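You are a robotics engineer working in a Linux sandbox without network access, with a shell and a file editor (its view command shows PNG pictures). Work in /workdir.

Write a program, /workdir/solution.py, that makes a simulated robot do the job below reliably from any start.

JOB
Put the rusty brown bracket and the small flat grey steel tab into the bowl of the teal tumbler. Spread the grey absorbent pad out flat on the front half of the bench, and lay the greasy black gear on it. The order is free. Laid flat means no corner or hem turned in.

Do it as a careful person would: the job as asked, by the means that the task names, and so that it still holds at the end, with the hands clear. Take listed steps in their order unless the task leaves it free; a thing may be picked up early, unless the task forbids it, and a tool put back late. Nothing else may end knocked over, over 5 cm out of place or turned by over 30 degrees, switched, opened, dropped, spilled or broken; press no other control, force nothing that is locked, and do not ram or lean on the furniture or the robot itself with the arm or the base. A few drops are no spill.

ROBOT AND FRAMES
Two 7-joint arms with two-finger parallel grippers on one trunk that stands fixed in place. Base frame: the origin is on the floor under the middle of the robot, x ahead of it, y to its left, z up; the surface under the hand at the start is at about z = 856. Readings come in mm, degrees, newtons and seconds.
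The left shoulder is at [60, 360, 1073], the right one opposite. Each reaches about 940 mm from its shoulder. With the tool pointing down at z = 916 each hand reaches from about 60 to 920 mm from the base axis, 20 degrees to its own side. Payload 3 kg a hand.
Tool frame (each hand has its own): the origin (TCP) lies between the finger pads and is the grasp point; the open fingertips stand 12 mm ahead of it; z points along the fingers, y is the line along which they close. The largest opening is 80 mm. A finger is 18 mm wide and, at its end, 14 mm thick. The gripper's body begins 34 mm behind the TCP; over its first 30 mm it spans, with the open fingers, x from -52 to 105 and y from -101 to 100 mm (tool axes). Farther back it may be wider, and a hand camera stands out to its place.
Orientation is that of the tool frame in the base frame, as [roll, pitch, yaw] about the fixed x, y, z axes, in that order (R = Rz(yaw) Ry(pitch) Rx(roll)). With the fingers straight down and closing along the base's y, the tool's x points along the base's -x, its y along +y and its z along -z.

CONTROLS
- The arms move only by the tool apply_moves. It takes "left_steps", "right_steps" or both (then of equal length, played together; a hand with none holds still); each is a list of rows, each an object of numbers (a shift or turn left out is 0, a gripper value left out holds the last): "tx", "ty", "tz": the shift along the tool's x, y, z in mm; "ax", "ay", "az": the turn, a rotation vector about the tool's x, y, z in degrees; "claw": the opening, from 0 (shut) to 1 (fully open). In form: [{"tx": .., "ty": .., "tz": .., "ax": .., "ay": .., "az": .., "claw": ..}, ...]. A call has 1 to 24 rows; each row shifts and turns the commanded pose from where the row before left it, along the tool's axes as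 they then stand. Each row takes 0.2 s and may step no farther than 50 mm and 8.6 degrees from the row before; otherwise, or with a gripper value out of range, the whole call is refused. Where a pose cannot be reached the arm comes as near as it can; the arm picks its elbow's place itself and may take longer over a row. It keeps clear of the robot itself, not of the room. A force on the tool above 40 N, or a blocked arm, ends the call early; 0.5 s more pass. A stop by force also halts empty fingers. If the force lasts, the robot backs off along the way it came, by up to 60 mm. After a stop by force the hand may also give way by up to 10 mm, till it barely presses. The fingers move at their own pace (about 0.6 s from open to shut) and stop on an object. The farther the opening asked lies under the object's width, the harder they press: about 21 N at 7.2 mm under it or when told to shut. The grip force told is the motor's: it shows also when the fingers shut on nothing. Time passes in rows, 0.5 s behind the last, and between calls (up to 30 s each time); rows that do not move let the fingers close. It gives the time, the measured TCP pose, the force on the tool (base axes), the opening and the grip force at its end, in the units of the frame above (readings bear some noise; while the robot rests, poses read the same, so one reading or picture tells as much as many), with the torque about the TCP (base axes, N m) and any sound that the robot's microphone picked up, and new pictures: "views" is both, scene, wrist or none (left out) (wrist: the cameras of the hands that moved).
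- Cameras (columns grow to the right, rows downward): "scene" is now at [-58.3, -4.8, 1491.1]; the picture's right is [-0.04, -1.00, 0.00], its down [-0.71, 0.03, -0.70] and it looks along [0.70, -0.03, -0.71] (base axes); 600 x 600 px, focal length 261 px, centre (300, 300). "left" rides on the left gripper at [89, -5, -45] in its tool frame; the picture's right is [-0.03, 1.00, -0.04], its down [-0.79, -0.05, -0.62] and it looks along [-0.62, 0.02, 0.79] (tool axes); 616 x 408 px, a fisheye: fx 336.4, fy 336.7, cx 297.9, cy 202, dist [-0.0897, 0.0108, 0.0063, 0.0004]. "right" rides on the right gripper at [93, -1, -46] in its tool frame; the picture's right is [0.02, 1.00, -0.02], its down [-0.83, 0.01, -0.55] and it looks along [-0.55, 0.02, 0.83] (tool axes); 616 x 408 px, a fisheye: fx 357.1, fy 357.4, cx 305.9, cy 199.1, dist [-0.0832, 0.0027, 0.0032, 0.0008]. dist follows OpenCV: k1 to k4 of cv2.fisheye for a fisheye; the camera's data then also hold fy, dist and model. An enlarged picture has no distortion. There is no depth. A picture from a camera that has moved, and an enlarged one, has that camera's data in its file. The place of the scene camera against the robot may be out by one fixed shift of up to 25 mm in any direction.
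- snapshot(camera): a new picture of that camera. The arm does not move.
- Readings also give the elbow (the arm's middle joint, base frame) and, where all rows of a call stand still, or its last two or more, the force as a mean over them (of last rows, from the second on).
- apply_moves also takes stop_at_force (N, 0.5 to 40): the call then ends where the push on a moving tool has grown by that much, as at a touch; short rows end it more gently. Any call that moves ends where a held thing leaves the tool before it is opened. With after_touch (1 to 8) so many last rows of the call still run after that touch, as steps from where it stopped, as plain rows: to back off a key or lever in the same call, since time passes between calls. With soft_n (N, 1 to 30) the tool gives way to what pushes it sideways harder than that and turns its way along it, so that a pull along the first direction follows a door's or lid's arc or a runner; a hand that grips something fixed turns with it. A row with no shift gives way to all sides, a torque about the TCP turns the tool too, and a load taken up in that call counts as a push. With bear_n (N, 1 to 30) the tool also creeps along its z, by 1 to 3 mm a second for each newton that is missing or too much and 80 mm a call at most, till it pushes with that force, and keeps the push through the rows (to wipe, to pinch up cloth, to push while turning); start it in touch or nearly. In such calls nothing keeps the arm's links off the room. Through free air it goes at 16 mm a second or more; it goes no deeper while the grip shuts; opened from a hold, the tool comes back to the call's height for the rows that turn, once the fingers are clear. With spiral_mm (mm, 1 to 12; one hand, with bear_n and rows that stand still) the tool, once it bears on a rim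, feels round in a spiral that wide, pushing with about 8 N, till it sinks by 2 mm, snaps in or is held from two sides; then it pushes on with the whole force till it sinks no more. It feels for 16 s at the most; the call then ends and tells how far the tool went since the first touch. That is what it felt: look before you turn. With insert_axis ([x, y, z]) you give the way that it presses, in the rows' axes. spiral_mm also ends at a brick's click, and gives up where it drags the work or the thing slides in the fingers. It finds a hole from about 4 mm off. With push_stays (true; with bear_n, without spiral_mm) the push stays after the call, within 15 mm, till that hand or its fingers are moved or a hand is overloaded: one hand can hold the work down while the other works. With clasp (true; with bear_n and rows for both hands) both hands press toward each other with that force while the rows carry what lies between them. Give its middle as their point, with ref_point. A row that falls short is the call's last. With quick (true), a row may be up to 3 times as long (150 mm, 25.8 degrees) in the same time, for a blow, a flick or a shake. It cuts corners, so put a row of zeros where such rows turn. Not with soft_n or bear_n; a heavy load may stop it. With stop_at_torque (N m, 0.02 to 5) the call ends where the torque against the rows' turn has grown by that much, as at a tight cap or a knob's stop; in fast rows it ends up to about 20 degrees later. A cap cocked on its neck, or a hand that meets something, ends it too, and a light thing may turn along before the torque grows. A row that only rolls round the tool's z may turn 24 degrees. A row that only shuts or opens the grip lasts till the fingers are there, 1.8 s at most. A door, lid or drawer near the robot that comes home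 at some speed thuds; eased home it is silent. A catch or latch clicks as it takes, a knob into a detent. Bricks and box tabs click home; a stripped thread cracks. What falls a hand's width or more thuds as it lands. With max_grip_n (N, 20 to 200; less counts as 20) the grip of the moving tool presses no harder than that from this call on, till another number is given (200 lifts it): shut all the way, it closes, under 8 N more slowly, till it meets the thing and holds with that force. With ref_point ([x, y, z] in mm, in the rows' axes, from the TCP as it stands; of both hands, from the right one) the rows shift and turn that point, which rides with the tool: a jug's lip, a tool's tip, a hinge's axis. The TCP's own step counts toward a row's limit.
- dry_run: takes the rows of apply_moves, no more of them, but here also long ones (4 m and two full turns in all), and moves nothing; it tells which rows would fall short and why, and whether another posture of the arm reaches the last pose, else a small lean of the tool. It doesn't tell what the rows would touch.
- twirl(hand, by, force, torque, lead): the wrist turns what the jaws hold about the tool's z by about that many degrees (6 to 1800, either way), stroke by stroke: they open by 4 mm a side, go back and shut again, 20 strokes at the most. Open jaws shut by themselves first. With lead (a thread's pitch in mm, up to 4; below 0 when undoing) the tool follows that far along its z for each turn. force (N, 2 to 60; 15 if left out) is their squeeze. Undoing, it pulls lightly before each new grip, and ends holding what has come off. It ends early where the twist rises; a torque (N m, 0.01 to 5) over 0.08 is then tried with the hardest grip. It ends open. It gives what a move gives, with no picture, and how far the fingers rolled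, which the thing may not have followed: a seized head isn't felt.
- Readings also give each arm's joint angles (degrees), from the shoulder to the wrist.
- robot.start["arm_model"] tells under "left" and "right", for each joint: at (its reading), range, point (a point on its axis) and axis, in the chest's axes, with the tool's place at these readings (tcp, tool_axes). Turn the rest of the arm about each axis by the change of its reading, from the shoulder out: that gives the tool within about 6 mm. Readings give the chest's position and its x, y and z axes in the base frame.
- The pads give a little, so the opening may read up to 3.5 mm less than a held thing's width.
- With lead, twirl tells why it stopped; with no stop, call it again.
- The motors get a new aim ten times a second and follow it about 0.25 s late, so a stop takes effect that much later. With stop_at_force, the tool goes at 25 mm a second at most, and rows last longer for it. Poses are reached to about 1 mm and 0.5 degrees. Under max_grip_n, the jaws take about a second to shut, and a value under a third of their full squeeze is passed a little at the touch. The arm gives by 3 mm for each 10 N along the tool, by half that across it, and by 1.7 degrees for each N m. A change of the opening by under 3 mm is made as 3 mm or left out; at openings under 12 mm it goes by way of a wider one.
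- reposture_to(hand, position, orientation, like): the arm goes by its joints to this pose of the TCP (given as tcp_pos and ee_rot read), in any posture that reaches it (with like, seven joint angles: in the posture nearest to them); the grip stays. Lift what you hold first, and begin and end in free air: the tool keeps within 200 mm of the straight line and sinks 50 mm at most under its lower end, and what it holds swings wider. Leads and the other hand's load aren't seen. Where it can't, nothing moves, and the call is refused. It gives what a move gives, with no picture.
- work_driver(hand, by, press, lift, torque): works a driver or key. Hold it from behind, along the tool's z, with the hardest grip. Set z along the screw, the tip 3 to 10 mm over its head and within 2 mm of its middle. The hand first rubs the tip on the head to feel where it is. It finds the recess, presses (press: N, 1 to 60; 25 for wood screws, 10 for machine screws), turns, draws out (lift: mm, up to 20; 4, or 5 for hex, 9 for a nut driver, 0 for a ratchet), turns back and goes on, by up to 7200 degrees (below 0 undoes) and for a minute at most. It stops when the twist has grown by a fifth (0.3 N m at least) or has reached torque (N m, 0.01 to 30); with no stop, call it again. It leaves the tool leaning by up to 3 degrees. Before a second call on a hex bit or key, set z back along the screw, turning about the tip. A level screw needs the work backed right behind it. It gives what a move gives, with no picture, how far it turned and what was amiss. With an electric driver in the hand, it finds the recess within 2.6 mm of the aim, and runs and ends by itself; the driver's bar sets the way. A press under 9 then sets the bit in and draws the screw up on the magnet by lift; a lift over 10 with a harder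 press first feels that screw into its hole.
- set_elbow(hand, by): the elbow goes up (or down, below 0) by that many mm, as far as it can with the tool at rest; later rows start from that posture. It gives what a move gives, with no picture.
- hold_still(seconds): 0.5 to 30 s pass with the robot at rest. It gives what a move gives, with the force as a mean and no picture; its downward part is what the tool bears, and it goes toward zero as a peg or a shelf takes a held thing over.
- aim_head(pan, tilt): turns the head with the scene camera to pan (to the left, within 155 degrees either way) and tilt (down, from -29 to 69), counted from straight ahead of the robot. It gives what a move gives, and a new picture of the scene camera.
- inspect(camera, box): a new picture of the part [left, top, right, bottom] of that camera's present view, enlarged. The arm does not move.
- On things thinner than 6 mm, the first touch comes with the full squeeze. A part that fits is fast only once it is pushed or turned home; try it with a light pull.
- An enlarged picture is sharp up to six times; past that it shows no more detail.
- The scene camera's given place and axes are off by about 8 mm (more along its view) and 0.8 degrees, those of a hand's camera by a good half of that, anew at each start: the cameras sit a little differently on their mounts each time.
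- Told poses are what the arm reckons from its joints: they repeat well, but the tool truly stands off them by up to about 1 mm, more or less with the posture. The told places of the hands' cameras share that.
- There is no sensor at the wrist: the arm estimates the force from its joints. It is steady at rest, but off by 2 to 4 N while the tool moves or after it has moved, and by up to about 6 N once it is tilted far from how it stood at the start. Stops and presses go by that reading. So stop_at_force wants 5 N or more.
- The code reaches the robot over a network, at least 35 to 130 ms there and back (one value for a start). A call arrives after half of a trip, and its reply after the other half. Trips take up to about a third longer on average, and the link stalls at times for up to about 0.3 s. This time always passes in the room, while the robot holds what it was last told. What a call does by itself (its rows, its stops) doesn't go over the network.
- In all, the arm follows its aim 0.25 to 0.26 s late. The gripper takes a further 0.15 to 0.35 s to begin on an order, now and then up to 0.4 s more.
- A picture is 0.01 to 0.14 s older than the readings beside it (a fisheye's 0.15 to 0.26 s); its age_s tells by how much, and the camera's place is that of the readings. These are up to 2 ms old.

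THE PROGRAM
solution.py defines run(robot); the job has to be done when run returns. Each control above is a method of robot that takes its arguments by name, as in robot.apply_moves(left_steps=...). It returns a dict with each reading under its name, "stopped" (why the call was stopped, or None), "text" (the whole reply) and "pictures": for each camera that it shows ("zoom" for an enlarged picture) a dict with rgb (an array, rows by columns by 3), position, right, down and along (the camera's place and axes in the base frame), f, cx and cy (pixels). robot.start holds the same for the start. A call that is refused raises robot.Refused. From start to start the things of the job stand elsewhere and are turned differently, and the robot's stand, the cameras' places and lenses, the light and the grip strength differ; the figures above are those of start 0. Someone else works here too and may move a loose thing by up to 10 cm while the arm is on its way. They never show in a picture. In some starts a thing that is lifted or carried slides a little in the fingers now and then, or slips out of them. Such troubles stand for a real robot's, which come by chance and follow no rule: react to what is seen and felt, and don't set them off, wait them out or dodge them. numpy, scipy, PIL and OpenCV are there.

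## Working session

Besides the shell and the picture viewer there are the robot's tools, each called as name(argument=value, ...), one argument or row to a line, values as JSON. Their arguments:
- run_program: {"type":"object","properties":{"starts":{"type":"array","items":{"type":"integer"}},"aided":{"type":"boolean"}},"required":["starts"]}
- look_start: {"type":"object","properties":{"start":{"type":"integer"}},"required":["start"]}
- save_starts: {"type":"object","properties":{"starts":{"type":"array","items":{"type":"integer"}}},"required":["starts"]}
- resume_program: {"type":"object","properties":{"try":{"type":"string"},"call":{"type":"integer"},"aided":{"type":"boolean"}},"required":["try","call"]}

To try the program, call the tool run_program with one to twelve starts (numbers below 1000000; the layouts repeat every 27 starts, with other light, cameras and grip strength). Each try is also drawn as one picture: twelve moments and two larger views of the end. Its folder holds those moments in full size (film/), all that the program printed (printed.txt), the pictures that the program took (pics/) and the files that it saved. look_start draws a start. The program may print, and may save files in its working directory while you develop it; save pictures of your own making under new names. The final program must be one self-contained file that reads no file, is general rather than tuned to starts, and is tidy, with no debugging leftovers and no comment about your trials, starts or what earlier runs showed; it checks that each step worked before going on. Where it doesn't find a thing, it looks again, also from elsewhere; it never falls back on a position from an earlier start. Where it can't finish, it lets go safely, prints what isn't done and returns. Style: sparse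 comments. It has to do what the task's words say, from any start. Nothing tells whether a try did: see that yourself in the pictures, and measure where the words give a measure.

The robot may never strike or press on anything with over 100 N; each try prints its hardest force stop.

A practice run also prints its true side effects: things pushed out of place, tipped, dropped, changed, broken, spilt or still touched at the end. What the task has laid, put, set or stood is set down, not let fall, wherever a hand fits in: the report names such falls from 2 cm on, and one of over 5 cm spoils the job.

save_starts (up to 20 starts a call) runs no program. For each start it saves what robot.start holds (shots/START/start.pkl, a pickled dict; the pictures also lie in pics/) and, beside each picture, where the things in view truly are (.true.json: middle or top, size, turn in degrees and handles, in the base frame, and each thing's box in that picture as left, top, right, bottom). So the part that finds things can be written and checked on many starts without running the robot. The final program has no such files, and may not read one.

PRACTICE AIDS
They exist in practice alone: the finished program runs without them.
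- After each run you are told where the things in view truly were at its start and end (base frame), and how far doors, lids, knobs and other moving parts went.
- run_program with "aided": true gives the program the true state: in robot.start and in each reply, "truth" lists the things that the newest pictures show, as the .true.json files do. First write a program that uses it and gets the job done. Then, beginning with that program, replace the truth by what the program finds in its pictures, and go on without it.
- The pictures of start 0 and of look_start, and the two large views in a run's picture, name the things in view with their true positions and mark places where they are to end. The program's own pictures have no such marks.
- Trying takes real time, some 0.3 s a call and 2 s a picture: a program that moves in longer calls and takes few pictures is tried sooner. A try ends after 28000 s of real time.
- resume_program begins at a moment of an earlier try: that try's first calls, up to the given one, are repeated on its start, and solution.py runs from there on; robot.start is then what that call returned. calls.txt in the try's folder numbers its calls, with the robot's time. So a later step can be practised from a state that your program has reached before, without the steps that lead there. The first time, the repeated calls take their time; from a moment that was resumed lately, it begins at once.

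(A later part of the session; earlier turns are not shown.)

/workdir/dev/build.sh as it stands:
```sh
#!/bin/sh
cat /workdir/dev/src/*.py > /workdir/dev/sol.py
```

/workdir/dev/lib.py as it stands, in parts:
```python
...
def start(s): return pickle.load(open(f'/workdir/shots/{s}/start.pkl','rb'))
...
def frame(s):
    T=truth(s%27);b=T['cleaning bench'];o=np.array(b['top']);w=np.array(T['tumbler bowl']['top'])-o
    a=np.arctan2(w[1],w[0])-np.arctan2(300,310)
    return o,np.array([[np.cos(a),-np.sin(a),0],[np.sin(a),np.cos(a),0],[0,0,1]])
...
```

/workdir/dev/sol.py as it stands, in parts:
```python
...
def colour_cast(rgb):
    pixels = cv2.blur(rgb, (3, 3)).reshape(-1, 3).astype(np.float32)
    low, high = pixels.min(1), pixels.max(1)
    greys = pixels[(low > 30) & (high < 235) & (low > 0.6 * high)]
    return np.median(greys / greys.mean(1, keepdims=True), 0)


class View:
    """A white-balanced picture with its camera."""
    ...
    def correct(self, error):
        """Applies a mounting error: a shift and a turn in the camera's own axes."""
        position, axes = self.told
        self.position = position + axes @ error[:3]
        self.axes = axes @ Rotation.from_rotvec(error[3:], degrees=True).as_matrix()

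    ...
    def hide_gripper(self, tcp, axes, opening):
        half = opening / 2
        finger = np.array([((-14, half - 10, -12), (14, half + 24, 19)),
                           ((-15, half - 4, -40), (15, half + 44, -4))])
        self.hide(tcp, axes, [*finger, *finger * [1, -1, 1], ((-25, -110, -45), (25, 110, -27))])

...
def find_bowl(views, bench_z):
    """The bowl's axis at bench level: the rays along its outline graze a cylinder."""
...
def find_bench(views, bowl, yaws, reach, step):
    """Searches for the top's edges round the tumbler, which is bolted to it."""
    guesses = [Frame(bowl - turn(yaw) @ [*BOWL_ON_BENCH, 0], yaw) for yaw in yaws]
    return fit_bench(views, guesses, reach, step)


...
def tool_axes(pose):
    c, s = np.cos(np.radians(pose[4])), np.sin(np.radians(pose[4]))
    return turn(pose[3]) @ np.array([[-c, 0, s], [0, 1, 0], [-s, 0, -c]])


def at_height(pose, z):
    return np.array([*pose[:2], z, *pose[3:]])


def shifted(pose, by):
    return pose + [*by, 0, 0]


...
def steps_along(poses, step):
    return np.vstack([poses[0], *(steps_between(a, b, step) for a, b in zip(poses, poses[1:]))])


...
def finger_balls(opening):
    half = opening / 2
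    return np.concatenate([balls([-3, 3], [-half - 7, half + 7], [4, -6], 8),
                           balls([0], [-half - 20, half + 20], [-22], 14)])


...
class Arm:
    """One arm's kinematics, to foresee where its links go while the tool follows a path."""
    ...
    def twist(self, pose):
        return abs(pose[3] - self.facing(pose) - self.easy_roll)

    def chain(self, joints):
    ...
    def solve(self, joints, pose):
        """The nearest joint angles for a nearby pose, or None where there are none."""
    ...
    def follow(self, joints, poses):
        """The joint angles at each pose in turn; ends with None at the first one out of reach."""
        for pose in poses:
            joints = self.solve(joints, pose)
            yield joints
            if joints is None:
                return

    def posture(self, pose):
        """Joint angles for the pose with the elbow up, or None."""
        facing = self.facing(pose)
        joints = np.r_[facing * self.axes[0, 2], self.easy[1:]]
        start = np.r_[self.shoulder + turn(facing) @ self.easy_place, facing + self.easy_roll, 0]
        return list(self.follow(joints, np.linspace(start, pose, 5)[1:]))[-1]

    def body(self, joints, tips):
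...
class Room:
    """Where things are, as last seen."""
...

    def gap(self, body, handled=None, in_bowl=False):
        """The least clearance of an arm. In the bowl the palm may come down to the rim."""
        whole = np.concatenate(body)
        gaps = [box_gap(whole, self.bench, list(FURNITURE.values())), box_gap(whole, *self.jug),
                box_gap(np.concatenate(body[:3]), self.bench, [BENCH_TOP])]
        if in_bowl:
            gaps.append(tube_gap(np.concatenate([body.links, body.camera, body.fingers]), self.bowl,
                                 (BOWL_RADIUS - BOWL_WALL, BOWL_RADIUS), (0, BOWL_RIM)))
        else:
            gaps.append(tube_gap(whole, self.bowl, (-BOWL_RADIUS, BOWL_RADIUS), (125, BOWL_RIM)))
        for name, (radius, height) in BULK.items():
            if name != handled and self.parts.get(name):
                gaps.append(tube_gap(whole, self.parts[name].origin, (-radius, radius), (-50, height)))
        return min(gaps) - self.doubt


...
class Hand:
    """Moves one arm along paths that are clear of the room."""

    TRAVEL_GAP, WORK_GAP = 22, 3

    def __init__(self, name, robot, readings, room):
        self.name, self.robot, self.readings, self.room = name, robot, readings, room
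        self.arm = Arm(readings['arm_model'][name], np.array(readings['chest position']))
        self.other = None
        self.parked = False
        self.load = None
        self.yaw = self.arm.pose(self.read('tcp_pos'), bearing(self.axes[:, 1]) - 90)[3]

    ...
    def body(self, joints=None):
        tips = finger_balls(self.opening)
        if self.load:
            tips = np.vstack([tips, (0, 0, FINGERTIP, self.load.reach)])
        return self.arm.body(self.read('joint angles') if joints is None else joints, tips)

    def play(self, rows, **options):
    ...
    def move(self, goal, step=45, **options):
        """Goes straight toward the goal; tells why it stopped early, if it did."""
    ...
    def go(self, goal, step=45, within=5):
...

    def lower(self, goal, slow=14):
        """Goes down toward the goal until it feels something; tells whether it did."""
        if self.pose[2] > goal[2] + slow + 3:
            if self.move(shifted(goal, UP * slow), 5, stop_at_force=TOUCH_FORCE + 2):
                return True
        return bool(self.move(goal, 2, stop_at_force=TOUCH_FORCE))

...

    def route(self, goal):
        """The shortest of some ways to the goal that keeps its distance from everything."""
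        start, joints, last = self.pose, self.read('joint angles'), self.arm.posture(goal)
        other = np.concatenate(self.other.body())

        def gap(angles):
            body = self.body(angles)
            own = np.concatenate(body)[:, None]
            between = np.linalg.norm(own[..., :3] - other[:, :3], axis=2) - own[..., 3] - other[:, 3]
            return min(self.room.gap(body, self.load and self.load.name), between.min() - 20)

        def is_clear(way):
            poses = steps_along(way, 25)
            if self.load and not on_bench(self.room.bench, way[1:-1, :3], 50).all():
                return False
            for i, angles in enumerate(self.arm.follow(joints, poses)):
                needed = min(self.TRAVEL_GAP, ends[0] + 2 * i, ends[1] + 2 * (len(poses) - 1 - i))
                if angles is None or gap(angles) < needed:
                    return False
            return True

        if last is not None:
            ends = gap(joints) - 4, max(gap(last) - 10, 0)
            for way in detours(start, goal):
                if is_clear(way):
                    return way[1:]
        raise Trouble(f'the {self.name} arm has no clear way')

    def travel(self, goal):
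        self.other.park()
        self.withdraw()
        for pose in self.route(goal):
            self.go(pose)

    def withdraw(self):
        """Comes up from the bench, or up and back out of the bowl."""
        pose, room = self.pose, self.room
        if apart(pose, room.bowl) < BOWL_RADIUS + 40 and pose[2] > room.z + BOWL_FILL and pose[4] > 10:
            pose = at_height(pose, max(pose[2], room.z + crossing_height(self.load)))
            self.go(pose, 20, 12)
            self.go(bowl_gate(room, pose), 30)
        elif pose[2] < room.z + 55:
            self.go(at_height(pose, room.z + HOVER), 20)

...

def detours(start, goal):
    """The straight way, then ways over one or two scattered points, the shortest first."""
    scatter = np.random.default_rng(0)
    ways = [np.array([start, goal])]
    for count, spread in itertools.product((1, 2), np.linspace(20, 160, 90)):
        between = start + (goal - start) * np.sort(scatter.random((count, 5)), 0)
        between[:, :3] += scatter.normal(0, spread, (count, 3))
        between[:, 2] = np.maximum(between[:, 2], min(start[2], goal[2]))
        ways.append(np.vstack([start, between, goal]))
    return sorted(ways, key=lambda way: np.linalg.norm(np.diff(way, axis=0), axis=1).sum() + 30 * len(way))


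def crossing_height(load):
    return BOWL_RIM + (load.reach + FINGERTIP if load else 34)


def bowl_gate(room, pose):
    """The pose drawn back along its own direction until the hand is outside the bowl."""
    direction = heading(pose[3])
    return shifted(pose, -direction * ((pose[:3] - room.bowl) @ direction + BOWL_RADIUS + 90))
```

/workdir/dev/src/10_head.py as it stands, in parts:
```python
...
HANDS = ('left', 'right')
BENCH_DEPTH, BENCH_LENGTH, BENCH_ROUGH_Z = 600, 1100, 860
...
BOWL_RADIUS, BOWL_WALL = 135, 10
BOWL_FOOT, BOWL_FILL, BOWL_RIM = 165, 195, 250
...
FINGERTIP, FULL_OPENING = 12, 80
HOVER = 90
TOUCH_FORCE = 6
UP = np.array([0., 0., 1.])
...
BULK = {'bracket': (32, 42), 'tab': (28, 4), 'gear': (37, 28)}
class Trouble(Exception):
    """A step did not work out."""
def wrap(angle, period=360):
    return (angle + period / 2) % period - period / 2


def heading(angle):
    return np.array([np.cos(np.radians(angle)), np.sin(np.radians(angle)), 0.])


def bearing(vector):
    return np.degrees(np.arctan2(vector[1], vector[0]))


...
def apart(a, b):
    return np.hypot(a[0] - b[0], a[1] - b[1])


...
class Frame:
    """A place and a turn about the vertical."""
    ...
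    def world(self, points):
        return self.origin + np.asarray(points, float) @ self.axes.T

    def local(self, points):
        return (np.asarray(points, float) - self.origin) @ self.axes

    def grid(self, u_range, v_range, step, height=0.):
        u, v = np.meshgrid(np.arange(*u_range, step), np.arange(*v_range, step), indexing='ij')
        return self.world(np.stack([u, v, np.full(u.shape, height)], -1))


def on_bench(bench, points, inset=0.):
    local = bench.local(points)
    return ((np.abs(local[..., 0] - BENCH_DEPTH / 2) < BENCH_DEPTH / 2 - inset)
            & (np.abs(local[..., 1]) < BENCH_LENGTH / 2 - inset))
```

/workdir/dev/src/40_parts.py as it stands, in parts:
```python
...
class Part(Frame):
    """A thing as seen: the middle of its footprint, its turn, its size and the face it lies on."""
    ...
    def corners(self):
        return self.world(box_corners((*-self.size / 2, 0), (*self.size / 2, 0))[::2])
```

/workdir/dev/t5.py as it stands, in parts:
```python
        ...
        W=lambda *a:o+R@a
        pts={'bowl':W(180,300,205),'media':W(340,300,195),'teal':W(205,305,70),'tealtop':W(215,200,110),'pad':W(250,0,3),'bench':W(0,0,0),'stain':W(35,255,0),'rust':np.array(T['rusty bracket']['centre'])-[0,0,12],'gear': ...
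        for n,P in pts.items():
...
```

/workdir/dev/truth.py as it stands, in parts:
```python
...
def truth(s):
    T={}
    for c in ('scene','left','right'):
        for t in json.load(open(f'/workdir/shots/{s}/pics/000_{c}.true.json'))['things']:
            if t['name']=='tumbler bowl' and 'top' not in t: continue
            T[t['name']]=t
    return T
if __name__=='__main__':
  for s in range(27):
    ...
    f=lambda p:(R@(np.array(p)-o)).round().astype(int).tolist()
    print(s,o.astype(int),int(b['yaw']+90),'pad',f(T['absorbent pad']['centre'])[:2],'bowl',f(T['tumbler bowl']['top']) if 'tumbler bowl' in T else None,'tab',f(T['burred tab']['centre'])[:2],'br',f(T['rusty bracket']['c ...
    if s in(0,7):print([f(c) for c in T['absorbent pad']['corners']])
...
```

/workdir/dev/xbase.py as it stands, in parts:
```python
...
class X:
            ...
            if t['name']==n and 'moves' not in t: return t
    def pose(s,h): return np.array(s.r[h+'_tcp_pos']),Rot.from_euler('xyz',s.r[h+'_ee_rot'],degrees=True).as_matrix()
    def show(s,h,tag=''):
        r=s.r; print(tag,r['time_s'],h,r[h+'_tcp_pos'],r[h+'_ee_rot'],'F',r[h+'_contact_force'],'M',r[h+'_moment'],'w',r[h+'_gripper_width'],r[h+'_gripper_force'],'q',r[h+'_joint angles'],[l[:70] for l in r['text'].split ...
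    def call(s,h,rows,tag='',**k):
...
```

```bash
cd /workdir/dev; python - <<'E'
s=open('src/60_motion.py').read()
a=s.index("    def lower(");b=s.index("    def route(")
s=s[:a]+'''    def lower(self, goal, slow):
        """Goes down toward the goal, slowly at the end; tells whether it felt something."""
        if self.pose[2] > goal[2] + slow + 3:
            if self.move(shifted(goal, UP * slow), 5, stop_at_force=TOUCH_FORCE + 2):
                return True
        return bool(self.move(goal, 2, stop_at_force=TOUCH_FORCE))

    def touch(self, pose, within=7):
        """Feels for the surface that the fingertips should meet at this pose."""
        if not self.lower(shifted(pose, -UP * within), 2 * within) or self.pose[2] > pose[2] + within:
            raise Trouble('the fingers did not touch down where expected')

    def set_opening(self, opening):
        self.load = None
        if abs(opening - self.opening) > 3:
            self.play([{'claw': float(opening / FULL_OPENING)}, {}, {}])

    def grip(self, load, bearing_down):
        if bearing_down:
            self.play([{}] * 4 + [{'claw': 0}, {}, {}], bear_n=TOUCH_FORCE - 1)
        else:
            self.set_opening(0)
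        if not max(load.width - 4, 1.5) < self.opening < load.width + 4:
            self.set_opening(load.opening)
            raise Trouble(f'the fingers missed the {load.name}')
        self.load = load

    def drag(self, pose, shift):
        """Draws what lies under the fingertips along the bench."""
        self.go(shifted(pose, UP * 30), 20, 2)
        self.touch(pose)
        stopped = self.move(shifted(self.pose, shift), 10, bear_n=TOUCH_FORCE)
        if stopped:
            raise Trouble(stopped)
        self.withdraw()

    def hover(self, pose):
        return at_height(pose, self.room.z + HOVER)

    def leeway(self, poses, opening, handled=None, in_bowl=False, from_here=False):
        """The least clearance along a path of close work; below zero if it is out of reach."""
        joints = self.read('joint angles') if from_here else self.arm.posture(poses[0])
        if joints is None or max(map(self.arm.twist, poses)) > (160 if from_here else 145):
            return -np.inf
        least, tips = np.inf, finger_balls(opening)
        for joints in self.arm.follow(joints, steps_along(poses, 25)):
            if joints is None:
                return -np.inf
            least = min(least, self.room.gap(self.arm.body(joints, tips), handled, in_bowl))
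            if least < 0:
                break
        return least

    def can_drag(self, pose, shift, opening, handled):
        end = shifted(pose, shift)
        return self.leeway([self.hover(pose), pose, end, self.hover(end)], opening, handled) > self.PLAN_GAP

'''+s[b:]
s=s.replace("TRAVEL_GAP, WORK_GAP = 22, 3","TRAVEL_GAP, PLAN_GAP, WORK_GAP = 22, 8, 3")
s=s.replace('''                    return way[1:]
        raise Trouble(f'the {self.name} arm has no clear way')

    def travel(self, goal):
        self.other.park()
        self.withdraw()
        for pose in self.route(goal):
            self.go(pose)
''','''                    return list(way[1:])
        return []

    def find_way(self, goal):
        self.withdraw()
        way = self.route(goal)
        for pose in way:
            self.go(pose)
        return bool(way)

    def travel(self, goal):
        """Goes there by a clear way, with the other arm parked; tells whether there was one."""
        self.other.park()
        return self.find_way(goal)
''')
a=s.index("        elif pose[2] < room.z + 55");b=s.index("def detours")
s=s[:a]+'''        elif pose[2] < room.z + CARRY - 10:
            self.go(self.hover(pose), 20)

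    def park(self):
        for angle in np.sign(self.arm.shoulder[1]) * np.array([20, 0, 45, -20, 70]):
            pose = self.arm.pose(self.arm.shoulder + heading(angle) * 320 + UP * 300, angle)
            if not self.parked and self.leeway([pose], FULL_OPENING) > self.PLAN_GAP:
                self.parked = self.find_way(pose)


'''+s[b:]
s=s.replace('''        """The shortest of some ways to the goal that keeps its distance from everything."""''','''        """The shortest of some ways to the goal that keeps clear of everything; may be empty."""''')
open('src/60_motion.py','w').write(s)
s=open('src/10_head.py').read()
s=s.replace("HOVER = 90","HOVER, CARRY = 90, 65")
open('src/10_head.py','w').write(s)
s=open('src/50_arm.py').read()
s=s.replace('''    def gap(self, body''','''    def in_bowl(self, name):
        return bool(self.parts.get(name)) and self.parts[name].origin[2] > self.z + BOWL_FOOT

    def gap(self, body''')
open('src/50_arm.py','w').write(s)
E
cat > src/65_scout.py <<'EOF'
def tips_at(hand, point, yaw, lean):
    """The pose that has the fingertips over the point, with their lowest edge at its height."""
    pose = hand.arm.pose(point, yaw, lean)
    return shifted(pose, UP * 9 * abs(np.sin(np.radians(lean))) - FINGERTIP * tool_axes(pose)[:, 2])


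def effort(hand, pose):
    stretch = abs(apart(pose, hand.arm.shoulder) - 550) / 10
    return stretch + max(0, hand.arm.twist(pose) - 70) / 2 + 15 * hand.parked


def cheapest_first(options):
    return [option[1:] for option in sorted(options, key=lambda option: option[0])]


def poses_over_bowl(hand, load):
    """Poses with the load over the near half of the bowl, the best first.

    The shelf leaves no room for an upright hand, so it leans in with its camera outside the rim.
    """
    bowl, facing = hand.room.bowl, hand.arm.facing(hand.room.bowl)
    options = []
    for lean, side, share, radius in itertools.product(
            (16, 21, 26, 31, 36), (38, -38, 60, -60, 12, -12), (1, 0.65, 0.3, 0), (60, 68, 76)):
        pose = hand.arm.pose(bowl - heading(facing + side) * radius, facing + side * share, lean)
        if load:
            pose = shifted(pose, -tool_axes(pose) @ load.middle)
        cost = lean + abs(abs(side) - 38) + radius / 3 - 2 * share
        options.append((cost, at_height(pose, hand.room.z + crossing_height(load))))
    return [pose for pose, in cheapest_first(options)]


# ---------------------------------------------------------------- looking about

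class Scout:
    """Takes the pictures and keeps the room up to date."""

    CAMERA_IN_TOOL, LINE_OF_SIGHT = np.array([91, 0, -45]), np.array([-0.45, 0, 0.89])

    def __init__(self, robot):
        self.robot, self.readings = robot, dict(robot.start)
        self.casts = {camera: colour_cast(picture['rgb'])
                      for camera, picture in robot.start['pictures'].items()}
        self.mount_errors, self.last_seen = {}, {}
        self.room = self.find_workplace()
        left, right = self.hands = [Hand(name, robot, self.readings, self.room) for name in HANDS]
        left.other, right.other = right, left

    def view(self, camera, reply):
        view = View(reply['pictures'][camera], self.casts[camera], camera)
        view.correct(self.mount_errors.get(camera, np.zeros(6)))
        if camera in HANDS:
            tcp, angles, opening = (self.readings[f'{camera}_{what}']
                                    for what in ('tcp_pos', 'ee_rot', 'gripper_width'))
            view.hide_gripper(tcp, Rotation.from_euler('xyz', angles, degrees=True).as_matrix(), opening)
        return view

    def find_workplace(self):
        views = [self.view(camera, self.robot.start) for camera in self.casts]
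        bowl = find_bowl(views, BENCH_ROUGH_Z)
        for pan in (0, 45, -45, 90, -90):
            if bowl is None:
                views.append(self.view('scene', self.robot.aim_head(pan=pan, tilt=45)))
                bowl = find_bowl(views, BENCH_ROUGH_Z)
        if bowl is None:
            raise Trouble('the tumbler is nowhere to be seen')
        return Room(find_bench(views, bowl, np.arange(-70, 71, 2), 48, 4), bowl)

    def look(self, hand):
        hand.set_opening(FULL_OPENING)
        return self.view(hand.name, self.robot.snapshot(camera=hand.name))

    def look_at(self, target, distance, swing, lean):
        """A hand camera's view of the target, from as near to the asked direction as is free."""
        options = []
        for hand, more_swing, more_lean, scale in itertools.product(
                self.hands, range(-100, 101, 25), (0, 15, -15, 30), (1, 0.8, 1.25)):
            angles = self.room.bench.yaw + swing + more_swing, lean + more_lean
            offset = self.CAMERA_IN_TOOL + self.LINE_OF_SIGHT * distance * scale
            pose = hand.arm.pose(target - tool_axes([0, 0, 0, *angles]) @ offset, *angles)
            cost = abs(more_swing) + 2 * abs(more_lean) + 100 * abs(scale - 1)
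            if pose[2] > self.room.z + HOVER:
                options.append((cost + effort(hand, pose), hand, pose))
        for hand, pose in cheapest_first(options):
            if hand.leeway([pose], FULL_OPENING) > hand.TRAVEL_GAP and hand.travel(pose):
                return self.look(hand)
        raise Trouble('no hand can get a view of that place')

    def sweep(self, v, swing=0):
        """Three views of one end of the bench."""
        sights = (170, 380, -50, 0), (330, 520, 0, 20), (170, 380, 50, -15)
        return [self.look_at(self.room.bench.world([u, v, 0]), distance, swing + side, lean)
                for u, distance, side, lean in sights]

    def survey(self):
        views = self.sweep(-280) + self.sweep(280)
        self.measure(views)
        for name in ('pad', 'bracket', 'gear', 'tab'):
            self.note(name, views, self.room.bench.world([BENCH_DEPTH / 2, 0, 0]), BENCH_LENGTH)

    def note(self, name, views, spot, reach, expected=None):
        """Looks for a thing in these views, within reach of a spot, and records what it finds."""
        part = find_thing(name, views, self.room, spot, reach, expected)
        if part:
            self.room.parts[name] = part
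        return part

    def lose(self, name, spot):
        self.room.parts[name], self.last_seen[name] = None, np.array([*spot[:2], self.room.z])

    def look_closely(self, name, spot, swing=0):
        distance = 380 if name == 'pad' else 260
        views = [self.look_at(spot, distance, swing + side, -10) for side in (-35, 35)]
        self.lose(name, spot)
        return self.note(name, views, spot, 180)

    def look_into_bowl(self, hand):
        views = [self.look(hand)]
        for name in ('bracket', 'tab'):
            self.note(name, views, self.room.bowl + UP * BOWL_FILL, BOWL_RADIUS - 25)

    def search_bowl(self):
        for hand in sorted(self.hands, key=lambda hand: apart(hand.arm.shoulder, self.room.bowl)):
            for pose in poses_over_bowl(hand, None):
                gate = bowl_gate(self.room, pose)
                if hand.leeway([pose, gate], FULL_OPENING) > hand.PLAN_GAP and hand.travel(gate):
                    hand.go(pose, 30, 12)
                    self.look_into_bowl(hand)
                    return

    def locate(self, name):
        """The thing's place. If that is not known, looks where it was last, then everywhere."""
        room = self.room
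        if not room.parts.get(name) and name in self.last_seen:
            self.look_closely(name, self.last_seen[name])
        if not room.parts.get(name) and name in ('bracket', 'tab'):
            self.search_bowl()
        for swing, v in itertools.product((25, -25), (280, -280)):
            if not room.parts.get(name):
                self.note(name, self.sweep(v, swing), room.bench.world([BENCH_DEPTH / 2, v, 0]), 450)
        if not room.parts.get(name):
            raise Trouble(f'the {name} is nowhere to be seen')
        return room.parts[name]


EOF
cat > src/70_job.py <<'EOF'
# ---------------------------------------------------------------- the job

# A way to hold a part that lies on a certain face: the fingertips' place and the tool's turns in
# the part's frame, the width held, the opening on approach, and a cost.
Hold = namedtuple('Hold', 'name face tips yaws width opening cost')
HOLDS = [
    Hold('tab', 'flat', (4, 0, 0), [0], 30, 54, 0),
    Hold('tab', 'flat', (-4, 0, 0), [180], 30, 54, 0),
    Hold('gear', 'flat', (0, 0, 15), range(0, 360, 20), 32, 60, 0),
    Hold('bracket', 'leg', (0, -18, 15), [0, 180], 4, 36, 0),
    Hold('bracket', 'leg', (0, -18, 15), [-20, 20, 160, 200], 4, 40, 60),
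    Hold('bracket', 'leg', (0, -17, 6), [90, 270], 50, 76, 100),
    Hold('bracket', 'end', (6, -18, 26), [0, 180], 4, 30, 0),
    Hold('bracket', 'end', (-18, 6, 26), [90, 270], 4, 30, 0),
    Hold('bracket', 'edges', (0, 0, 8), [90, 270], 50, 76, 0),
]
LOAD_REACH = {'tab': 34, 'gear': 42, 'bracket': 52}

# A part in the fingers. Reach is the radius of a ball round the fingertips that holds it, middle
# its centre in the tool frame, and stance the tool's height and lean while it rests on the bench.
Load = namedtuple('Load', 'name width opening reach middle stance')

PAD_GOAL_U, PAD_HEM = 155, 26


class Job:
    def __init__(self, robot):
        self.scout = Scout(robot)
        self.room, self.hands = self.scout.room, self.scout.hands

    # ------------------------------------------------------------ choosing

    def way_into_bowl(self, hand, load):
        """The gate, the pose over the bowl and the lowest pose in it; None if there is no way."""
        room = self.room
        inside = [room.parts[name].origin for name in BULK if room.in_bowl(name)]
        for over in poses_over_bowl(hand, load):
            if any(apart(over[:3] + tool_axes(over) @ load.middle, other) < 64 for other in inside):
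                continue
            palm_edge = tool_axes(over) @ [14.5, 0, -34]
            way = [bowl_gate(room, over), over, at_height(over, room.z + BOWL_RIM - palm_edge[2])]
            if hand.leeway(way[::-1], load.width + 14, load.name, in_bowl=True) > hand.WORK_GAP:
                return way
        return None

    def grasps(self, name, part):
        """The ways in which a hand can take the part without touching anything else."""
        options, hopeless = [], set()
        for hand, hold in itertools.product(self.hands, HOLDS):
            if (hold.name, hold.face) == (name, part.face):
                leans = [0] if name == 'tab' else [0, 12, 22, 30, -12]
                for yaw, lean in itertools.product(hold.yaws, leans):
                    pose = tips_at(hand, part.world(hold.tips), part.yaw + yaw, lean)
                    options.append((hold.cost + 2 * abs(lean) + effort(hand, pose), hand, hold, pose))
        for hand, hold, pose in cheapest_first(options):
            if hand in hopeless or hand.leeway([pose, hand.hover(pose)], hold.opening, name) < hand.PLAN_GAP:
                continue
            middle = (part.origin + UP * BULK[name][1] / 2 - pose[:3]) @ tool_axes(pose)
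            stance = pose[2] - self.room.z, pose[4]
            load = Load(name, hold.width, hold.opening, LOAD_REACH[name], middle, stance)
            if name == 'gear' or self.way_into_bowl(hand, load):
                yield hand, pose, load
            else:
                hopeless.add(hand)

    def in_way_of_pad(self, point, radius):
        pad, bench = self.room.parts.get('pad'), self.room.bench
        if not pad:
            return False
        sides = bench.local(pad.corners())[:, 1]
        return sides.min() - radius < bench.local(point)[1] < sides.max() + radius

    def free_spots(self, name, near):
        """Places on the bench's front half, away from the other parts and from the pad's way."""
        parts = self.room.parts
        others = [parts[other].origin for other in BULK if other != name and parts.get(other)]
        spots = [spot for spot in self.room.bench.grid((80, 241), (-480, 481), 40).reshape(-1, 3)
                 if all(apart(spot, other) > 120 for other in others) and not self.in_way_of_pad(spot, 70)]
        return sorted(spots, key=lambda spot: apart(spot, near))[:30]

    # ------------------------------------------------------------ handling

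    def slide_tab_clear(self, tab):
        """Draws the tab under the fingertips to where the hand has room to pinch it."""
        options = []
        for hand, yaw, lean in itertools.product(self.hands, range(0, 360, 20), (0, 12, 22, 32, -12)):
            pose = tips_at(hand, tab.origin + UP * 3, yaw, lean)
            if hand.leeway([pose, hand.hover(pose)], 0, 'tab') > hand.PLAN_GAP:
                options.append((2 * abs(lean) + effort(hand, pose), hand, pose))
        for spot in self.free_spots('tab', tab.origin):
            if apart(spot, tab.origin) < 60 or not any(self.grasps('tab', Part(spot, tab.yaw))):
                continue
            for hand, pose in cheapest_first(options):
                if hand.can_drag(pose, spot - tab.origin, 0, 'tab') and hand.travel(hand.hover(pose)):
                    self.scout.lose('tab', spot)
                    hand.set_opening(0)
                    hand.drag(pose, spot - tab.origin)
                    return
        raise Trouble('no hand can get at the tab')

    def approach(self, name):
        """Brings a hand over the part and checks its place from there. None if it is in the bowl."""
        doubted = None
        for _ in range(5):
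            part = self.scout.locate(name)
            if self.room.in_bowl(name):
                return None
            for hand, pose, load in self.grasps(name, part):
                if hand.travel(hand.hover(pose)):
                    break
            else:
                if name != 'tab':
                    raise Trouble(f'no hand can get at the {name}')
                self.slide_tab_clear(part)
                continue
            seen = self.scout.note(name, [self.scout.look(hand)], part.origin, 14, part)
            if not seen and doubted and apart(doubted.origin, part.origin) < 6:
                seen = part
            if not seen:
                doubted = part
                self.scout.lose(name, part.origin)
                continue
            pose = np.r_[seen.world(part.local(pose[:3])), pose[3] + wrap(seen.yaw - part.yaw), pose[4]]
            if hand.leeway([hand.hover(pose), pose], load.opening, name, from_here=True) > hand.WORK_GAP:
                return hand, pose, load
        raise Trouble(f'the place of the {name} stayed uncertain')

    def pick(self, name):
        """Returns the hand that holds the part, or None if it turns out to be in the bowl."""
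        grasp = self.approach(name)
        if not grasp:
            return None
        hand, pose, load = grasp
        self.scout.lose(name, pose)
        hand.set_opening(load.opening)
        hand.go(at_height(pose, self.room.z + BULK[name][1] + 34), 20, 2)
        if name == 'tab':
            hand.touch(pose)
        elif hand.lower(pose, 6) and hand.pose[2] > pose[2] + 6:
            raise Trouble('the fingers met something on the way down')
        hand.grip(load, bearing_down=name == 'tab')
        hand.go(at_height(hand.pose, self.room.z + CARRY), 12)
        return hand

    def set_down(self, hand, spots):
        """Sets the load down on the first of these spots that the hand can get to."""
        load = hand.load
        height, lean = load.stance
        for spot, swing in itertools.product(spots, sorted(range(-160, 181, 20), key=abs)):
            pose = hand.arm.pose(spot, hand.yaw + swing, lean)
            pose = at_height(shifted(pose, -tool_axes(pose) @ load.middle), spot[2] + height)
            if (hand.leeway([pose, hand.hover(pose)], load.opening, load.name) > hand.PLAN_GAP
                    and hand.travel(at_height(pose, self.room.z + CARRY))):
                self.scout.lose(load.name, spot)
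                hand.touch(pose, 16)
                hand.set_opening(load.opening)
                hand.withdraw()
                return
        raise Trouble(f'the hand cannot bring the {load.name} to its place')

    def let_go_safely(self):
        for hand in self.hands:
            try:
                hand.withdraw()
                if hand.load:
                    self.set_down(hand, self.free_spots(hand.load.name, hand.pose))
            except Trouble as trouble:
                print(f'While letting go: {trouble}.')

    # ------------------------------------------------------------ the steps

    def put_into_bowl(self, name):
        hand = self.pick(name)
        if not hand:
            return
        way = self.way_into_bowl(hand, hand.load)
        if not way or not hand.travel(way[0]):
            raise Trouble('there is no clear way into the bowl')
        _, over, inside = way
        hand.go(over, 20, 12)
        hand.lower(shifted(inside, -UP * 3), 22)
        if hand.pose[2] > self.room.z + BOWL_RIM + 8:
            raise Trouble('the hand met something over the bowl')
        hand.set_opening(hand.load.width + 14)
        hand.go(over, 20, 12)
        self.scout.look_into_bowl(hand)

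    def draw_pad_forward(self, pad):
        bench = self.room.bench
        yaw = bench.yaw + wrap(pad.yaw - bench.yaw, 90)
        front_edge = ((pad.corners() - pad.origin) @ heading(yaw)).min()
        point = pad.origin + heading(yaw) * (front_edge + PAD_HEM) + UP * 3
        shift = heading(bench.yaw) * (PAD_GOAL_U - bench.local(pad.origin)[0])
        options = []
        for hand, lean, swing in itertools.product(self.hands, (0, 12, 24, -12, -24), (0, 8, -8)):
            pose = tips_at(hand, point, yaw + swing, lean)
            options.append((2 * abs(lean) + 3 * abs(swing) + effort(hand, pose), hand, pose))
        for hand, pose in cheapest_first(options):
            if hand.can_drag(pose, shift, FULL_OPENING, 'pad') and hand.travel(hand.hover(pose)):
                seen = self.scout.note('pad', [self.scout.look(hand)], pad.origin, 120, pad)
                if seen and apart(seen.world(pad.local(point)), point) < 10:
                    self.scout.lose('pad', pad.origin + shift)
                    hand.drag(pose, shift)
                    return
                self.scout.lose('pad', pad.origin)
                raise Trouble('the pad is no longer where it was')
        raise Trouble('no hand can draw the pad forward')

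    def spread_pad(self):
        scout, room = self.scout, self.room
        pad = scout.locate('pad')
        way = room.bench.world([BENCH_DEPTH / 2, room.bench.local(pad.origin)[1], 0])
        views = [scout.look_at(way, 440, swing, -10) for swing in (-20, 20)]
        scout.note('pad', views, pad.origin, 150)
        scout.note('gear', views, way, 300)
        for name, (radius, _) in BULK.items():
            part = room.parts.get(name)
            if part and not room.in_bowl(name) and self.in_way_of_pad(part.origin, radius + 12):
                hand = self.pick(name)
                if hand:
                    self.set_down(hand, self.free_spots(name, part.origin))
                    scout.locate(name)
        self.draw_pad_forward(room.parts['pad'])
        scout.locate('pad')

    def lay_gear(self):
        if not self.pad_is_spread():
            raise Trouble('the pad is not ready for the gear')
        middle = self.room.parts['pad'].origin
        self.set_down(self.pick('gear'), [middle + UP * 3])
        views = [self.scout.look_at(middle, 360, swing, -10) for swing in (-35, 35)]
        for name in ('pad', 'gear'):
            self.scout.lose(name, middle)
            self.scout.note(name, views, middle, 180)

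    def pad_is_spread(self):
        pad = self.room.parts.get('pad')
        return (bool(pad) and pad.face == 'flat' and on_bench(self.room.bench, pad.corners()).all()
                and self.room.bench.local(pad.corners())[:, 0].max() < BENCH_DEPTH / 2)

    def gear_is_on_pad(self):
        pad, gear = self.room.parts.get('pad'), self.room.parts.get('gear')
        return bool(pad and gear) and np.all(np.abs(pad.local(gear.origin)[:2]) < pad.size / 2 - BULK['gear'][0])

    def work(self):
        """Does what it can, and returns what is left undone."""
        steps = [
            ('bracket in the bowl', lambda: self.put_into_bowl('bracket'), lambda: self.room.in_bowl('bracket')),
            ('tab in the bowl', lambda: self.put_into_bowl('tab'), lambda: self.room.in_bowl('tab')),
            ('pad flat on the front half', self.spread_pad, self.pad_is_spread),
            ('gear on the pad', self.lay_gear, self.gear_is_on_pad)]
        self.scout.survey()
        for _, (aim, step, is_done), _ in itertools.product(range(2), steps, range(3)):
            try:
                if not is_done():
                    step()
            except Trouble as trouble:
                print(f'Setback ({aim}): {trouble}.')
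                self.let_go_safely()
        for hand in self.hands:
            hand.park()
        return [aim for aim, _, is_done in steps if not is_done()]


def run(robot):
    try:
        undone = Job(robot).work()
    except Trouble as trouble:
        print(f'The job is not done: {trouble}.')
        return
    print(f"Not done: {', '.join(undone)}." if undone else 'The job is done.')
EOF
cat > fake.py <<'EOF'
"""Kinematic stand-in for the robot, with truth as perception: tests planning on all layouts."""
import lib,sys,time,copy
import sol
from sol import *
np.set_printoptions(precision=0,suppress=True,linewidth=200)
VERB=False
class Refused(Exception): pass
class Fake:
    Refused=Refused
    def __init__(s,n,jitter=None):
        s.start=d=lib.start(n);s.n=n
        import json
        T={}
        for c in ('scene','left','right'):
            for t in json.load(open(f'/workdir/shots/{n}/pics/000_{c}.true.json'))['things']: T[t['name']]=t
        T={**lib.truth(n%27),**{k:v for k,v in T.items() if 'centre' in v and k!='tumbler bowl'}}
        o,R=lib.frame(n);s.bench=B=Frame(o+R@[-160,0,0],bearing(R[:,0]));z=o[2]
        f=lambda k:np.array([*T[k]['centre'][:2],z])
        s.things={'tab':Part(f('burred tab'),T['burred tab']['yaw']),'bracket':Part(f('rusty bracket'),T['rusty bracket']['yaw'],face='leg'),'gear':Part(f('greasy gear'),0),'pad':Part(f('absorbent pad'),B.yaw-5,(216,176))}
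        if jitter is not None:
            g=np.random.default_rng(jitter)
            for k in BULK:
                while 1:
                    p=s.things[k].origin+heading(g.uniform(0,360))*g.uniform(0,100);l=B.local(p)
                    if 32<l[0]<303 and abs(l[1])<520 and all(apart(p,s.things[j].origin)>62 for j in BULK if j!=k):break
                s.things[k]=Part(p,g.uniform(0,360),face=s.things[k].face)
        j=T.get('degreaser jug');s.jug=(Frame(f('degreaser jug'),j['yaw']) if j else Frame(B.world([450,-250,0]),0),[((-85,-58,0),(85,58,275))])
        s.arms={h:Arm(d['arm_model'][h],np.array(d['chest position'])) for h in HANDS}
        s.q={h:np.array(d[h+'_joint angles']) for h in HANDS};s.w={h:80. for h in HANDS};s.t=0;s.held=None;s.calls=0;s.pics=0;s.q3=0;s.events=[]
        s.true=Room(B,B.world([470,300,0]));s.true.doubt=0;s.true.jug=s.jug;s.mingap=999
        for h in HANDS: d.update(s.read(h))
    def read(s,h):
        p,R,_,_=s.arms[h].chain(s.q[h])
        return {h+'_tcp_pos':p.round(1).tolist(),h+'_ee_rot':Rotation.from_matrix(R).as_euler('xyz',degrees=True).round(1).tolist(),h+'_joint angles':s.q[h].round(1).tolist(),h+'_gripper_width':s.w[h]}
    def ik(s,h,p,R):
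        A=s.arms[h];q=s.q[h]
        for _ in range(20):
            tcp,tool,pts,ax=A.chain(q);e=np.r_[(p-tcp)/1000,Rotation.from_matrix(R@tool.T).as_rotvec()]
            if abs(e).max()<1e-4:break
            J=np.hstack([np.cross(ax,tcp-pts)/1000,ax]).T;q=np.clip(q+np.degrees(J.T@np.linalg.solve(J@J.T+1e-4*np.eye(6),e)),*A.limits.T)
        s.q[h]=q;s.q3=max(s.q3,abs(q[2]))
    def apply_moves(s,left_steps=None,right_steps=None,stop_at_force=None,bear_n=None,**k):
        h='left' if left_steps else 'right';rows=left_steps or right_steps;assert 1<=len(rows)<=24
        p,R,_,_=s.arms[h].chain(s.q[h]);stopped=None;s.calls+=1;s.t+=.7;z=s.bench.origin[2]
        for r in rows:
            t=np.array([r.get(a,0) for a in('tx','ty','tz')]);w=np.array([r.get(a,0) for a in('ax','ay','az')])
            if np.linalg.norm(t)>50 or np.linalg.norm(w)>8.6: raise Refused(f'row too long {t} {w}')
            dp=R@t;p=p+dp;R=R@Rotation.from_rotvec(w,degrees=True).as_matrix();s.ik(h,p,R);s.t+=.2
            inb=apart(p,s.true.bowl)<110
            g=s.true.gap(s.arms[h].body(s.q[h],finger_balls(s.w[h])),in_bowl=inb);s.mingap=min(s.mingap,g)
            if bear_n and 'claw' not in r:
                n='tab' if s.w[h]<1 else 'pad' if s.w[h]>70 else None
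                if n: s.things[n].origin=s.things[n].origin+dp*[1,1,0]
            if 'claw' in r:
                s.w[h]=r['claw']*80
                if r['claw']==0 and p[2]<z+50:
                    n=min(BULK,key=lambda n:apart(s.things[n].origin,p));P=s.things[n]
                    s.w[h]={'tab':29,'gear':32,'bracket':4 if abs(R[:,1]@heading(P.yaw))<.7 else 50}[n];s.held=(n,(P.origin-p)@R,P.yaw-bearing(R[:,1]))
                    s.events.append(f"{h[0]}:{n}{s.w[h]}/{np.degrees(np.arccos(-R[2,2])):.0f}")
                elif r['claw']==0: s.events.append('slide')
                elif s.held:
                    n,o,y=s.held;c=p+R@o;c[2]=z+195*inb;s.things[n]=Part(c,y+bearing(R[:,1]),face=s.things[n].face);s.held=None
                    s.events.append(f"> {np.degrees(np.arccos(min(1,-R[2,2]))):.0f}"+(str(s.bench.local(c)[:2]-[470,300]) if inb else ''))
            low=(p+R@s.held[1])[2] if s.held else p[2]+12*R[2,2]-9*abs(R[2,0])
            if stop_at_force and low<z+195*inb+1: stopped='force';break
        if VERB: print(f'{s.t:5.0f}',h,s.bench.local(p),s.q[h],s.w[h],round(g),stopped or '')
        return {**s.read(h),'stopped':stopped,'time_s':s.t}
def patch(F):
    def fw(self):
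        g=np.random.default_rng(F.n);B=F.bench
        return Room(Frame(np.r_[B.origin[:2]+g.normal(0,8,2),860],B.yaw+g.normal()),np.r_[F.true.bowl[:2]+g.normal(0,12,2),860])
    def measure(self,views):
        r=self.room;r.bench,r.bowl,r.jug,r.doubt=F.bench,F.true.bowl,F.jug,0
    def look(self,hand):
        hand.set_opening(80);F.pics+=1
        if F.pics<=6: F.events.append(hand.name[0]+str(np.r_[hand.pose[3]-F.bench.yaw,hand.pose[4]]).replace('.','').replace('  ',' '))
    def ft(name,views,room,spot,reach,expected=None):
        P=F.things[name]
        return copy.deepcopy(P) if apart(P.origin,spot)<reach and abs(P.origin[2]-spot[2])<50 else None
    Scout.find_workplace=fw;Scout.measure=measure;Scout.look=look;sol.find_thing=ft;sol.colour_cast=lambda x:1
if __name__=='__main__':
    args=sys.argv[1:];jit=None
    if args and args[0][0]=='j': jit=int(args.pop(0)[1:])
    S=[int(a) for a in args] or range(27);VERB=len(S)==1
    for n in S:
        F=Fake(n,None if jit is None else jit*100+n);patch(F);t=time.time();print(n,end=' ');run(F)
        print(f'    cpu {time.time()-t:.0f} sim {F.t:.0f} calls {F.calls} pics {F.pics} q3 {F.q3:.0f} gap {F.mingap:.0f}',' '.join(F.events),flush=True)
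EOF
./build.sh; time python fake.py
```

```text
0 The job is done.
    cpu 2 sim 170 calls 72 pics 18 q3 34 gap 6 r[-49  0] r[ 1 20] r[ 51 -15] l[-49  0] l[ 1 20] l[ 51 -15] l:bracket4/nan > 16[-49. -24.] l:tab29/0 > 16[-44.  51.] r:gear32/0 > 0
1 The job is done.
    cpu 2 sim 156 calls 69 pics 18 q3 37 gap 5 l[-50  0] l[ 0 20] r[ 50 -15] l[-50  0] l[ 0 20] l[ 50 -15] l:bracket4/0 > 16[-52.  16.] l:tab29/0 > 16[-39. -65.] l:gear32/0 > 0
2 The job is done.
    cpu 2 sim 155 calls 69 pics 18 q3 25 gap 6 r[-50 -0] r[-0 20] r[ 50 -15] l[-50  0] l[-0 20] l[ 50 -15] l:bracket4/nan > 36[-51. -27.] l:tab29/nan > 36[-39.  54.] r:gear32/0 > 0
3 The job is done.
    cpu 2 sim 195 calls 93 pics 23 q3 16 gap 6 r[-50 -0] r[ 0 20] r[ 50 -15] l[-50  0] l[ 0 20] l[ 50 -15] l:bracket4/nan > 21[-29.  44.] slide l:tab29/nan > 21[-55. -22.] r:gear32/0 > 0 r:gear32/0 > 0
4 The job is done.
    cpu 2 sim 182 calls 80 pics 20 q3 39 gap 5 l[-48 -0] l[ 2 20] r[ 52 -15] l[-48 -0] l[ 2 20] l[ 52 -15] l:bracket4/12 > 16[-56.  17.] slide l:tab29/0 > 16[-39. -65.] l:gear32/0 > 0
5 The job is done.
    cpu 2 sim 160 calls 69 pics 18 q3 46 gap 7 l[-50  0] l[-0 20] r[ 50 -15] l[-50 -0] l[-0 20] l[ 50 -15] l:bracket4/0 > 16[-32. -44.] l:tab29/0 > 16[-55.  22.] l:gear32/0 > 0
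6 The job is done.
    cpu 1 sim 162 calls 70 pics 18 q3 59 gap 6 l[-53 -0] l[-3 20] r[ 47 -15] l[-53  0] l[-3 20] l[ 47 -15] l:bracket4/nan > 16[-51.  19.] l:tab29/nan > 16[-38. -56.] l:gear32/nan > 0
7 Setback (bracket in the bowl): no hand can get at the bracket.
Setback (bracket in the bowl): no hand can get at the bracket.
Setback (bracket in the bowl): no hand can get at the bracket.
Setback (tab in the bowl): no hand can get a view of that place.
Setback (tab in the bowl): no hand can get a view of that place.
Setback (tab in the bowl): no hand can get a view of that place.
Setback (pad flat on the front half): no hand can draw the pad forward.
Setback (pad flat on the front half): no hand can draw the pad forward.
Setback (pad flat on the front half): no hand can draw the pad forward.
Setback (gear on the pad): the pad is not ready for the gear.
Setback (gear on the pad): the pad is not ready for the gear.
Setback (gear on the pad): the pad is not ready for the gear.
Setback (bracket in the bowl): no hand can get at the bracket.
Setback (bracket in the bowl): no hand can get at the bracket.
Setback (bracket in the bowl): no hand can get at the bracket.
Setback (tab in the bowl): no hand can get a view of that place.
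Setback (tab in the bowl): no hand can get a view of that place.
Setback (tab in the bowl): no hand can get a view of that place.
Setback (pad flat on the front half): no hand can draw the pad forward.
Setback (pad flat on the front half): no hand can draw the pad forward.
Setback (pad flat on the front half): no hand can draw the pad forward.
Setback (gear on the pad): the pad is not ready for the gear.
Setback (gear on the pad): the pad is not ready for the gear.
Setback (gear on the pad): the pad is not ready for the gear.
Not done: bracket in the bowl, tab in the bowl, pad flat on the front half, gear on the pad.
    cpu 512 sim 102 calls 39 pics 18 q3 161 gap 4 r[-50 15] r[-0 20] r[25 15] r[-50 30] r[-0 35] r[50 15] slide
Still running in the background as job /tmp/bash_jobs.1000/7167be9558aa (pid 2546)./workdir/dev/fake.py:59: RuntimeWarning: invalid value encountered in arccos
  s.events.append(f"{h[0]}:{n}{s.w[h]}/{np.degrees(np.arccos(-R[2,2])):.0f}")
```

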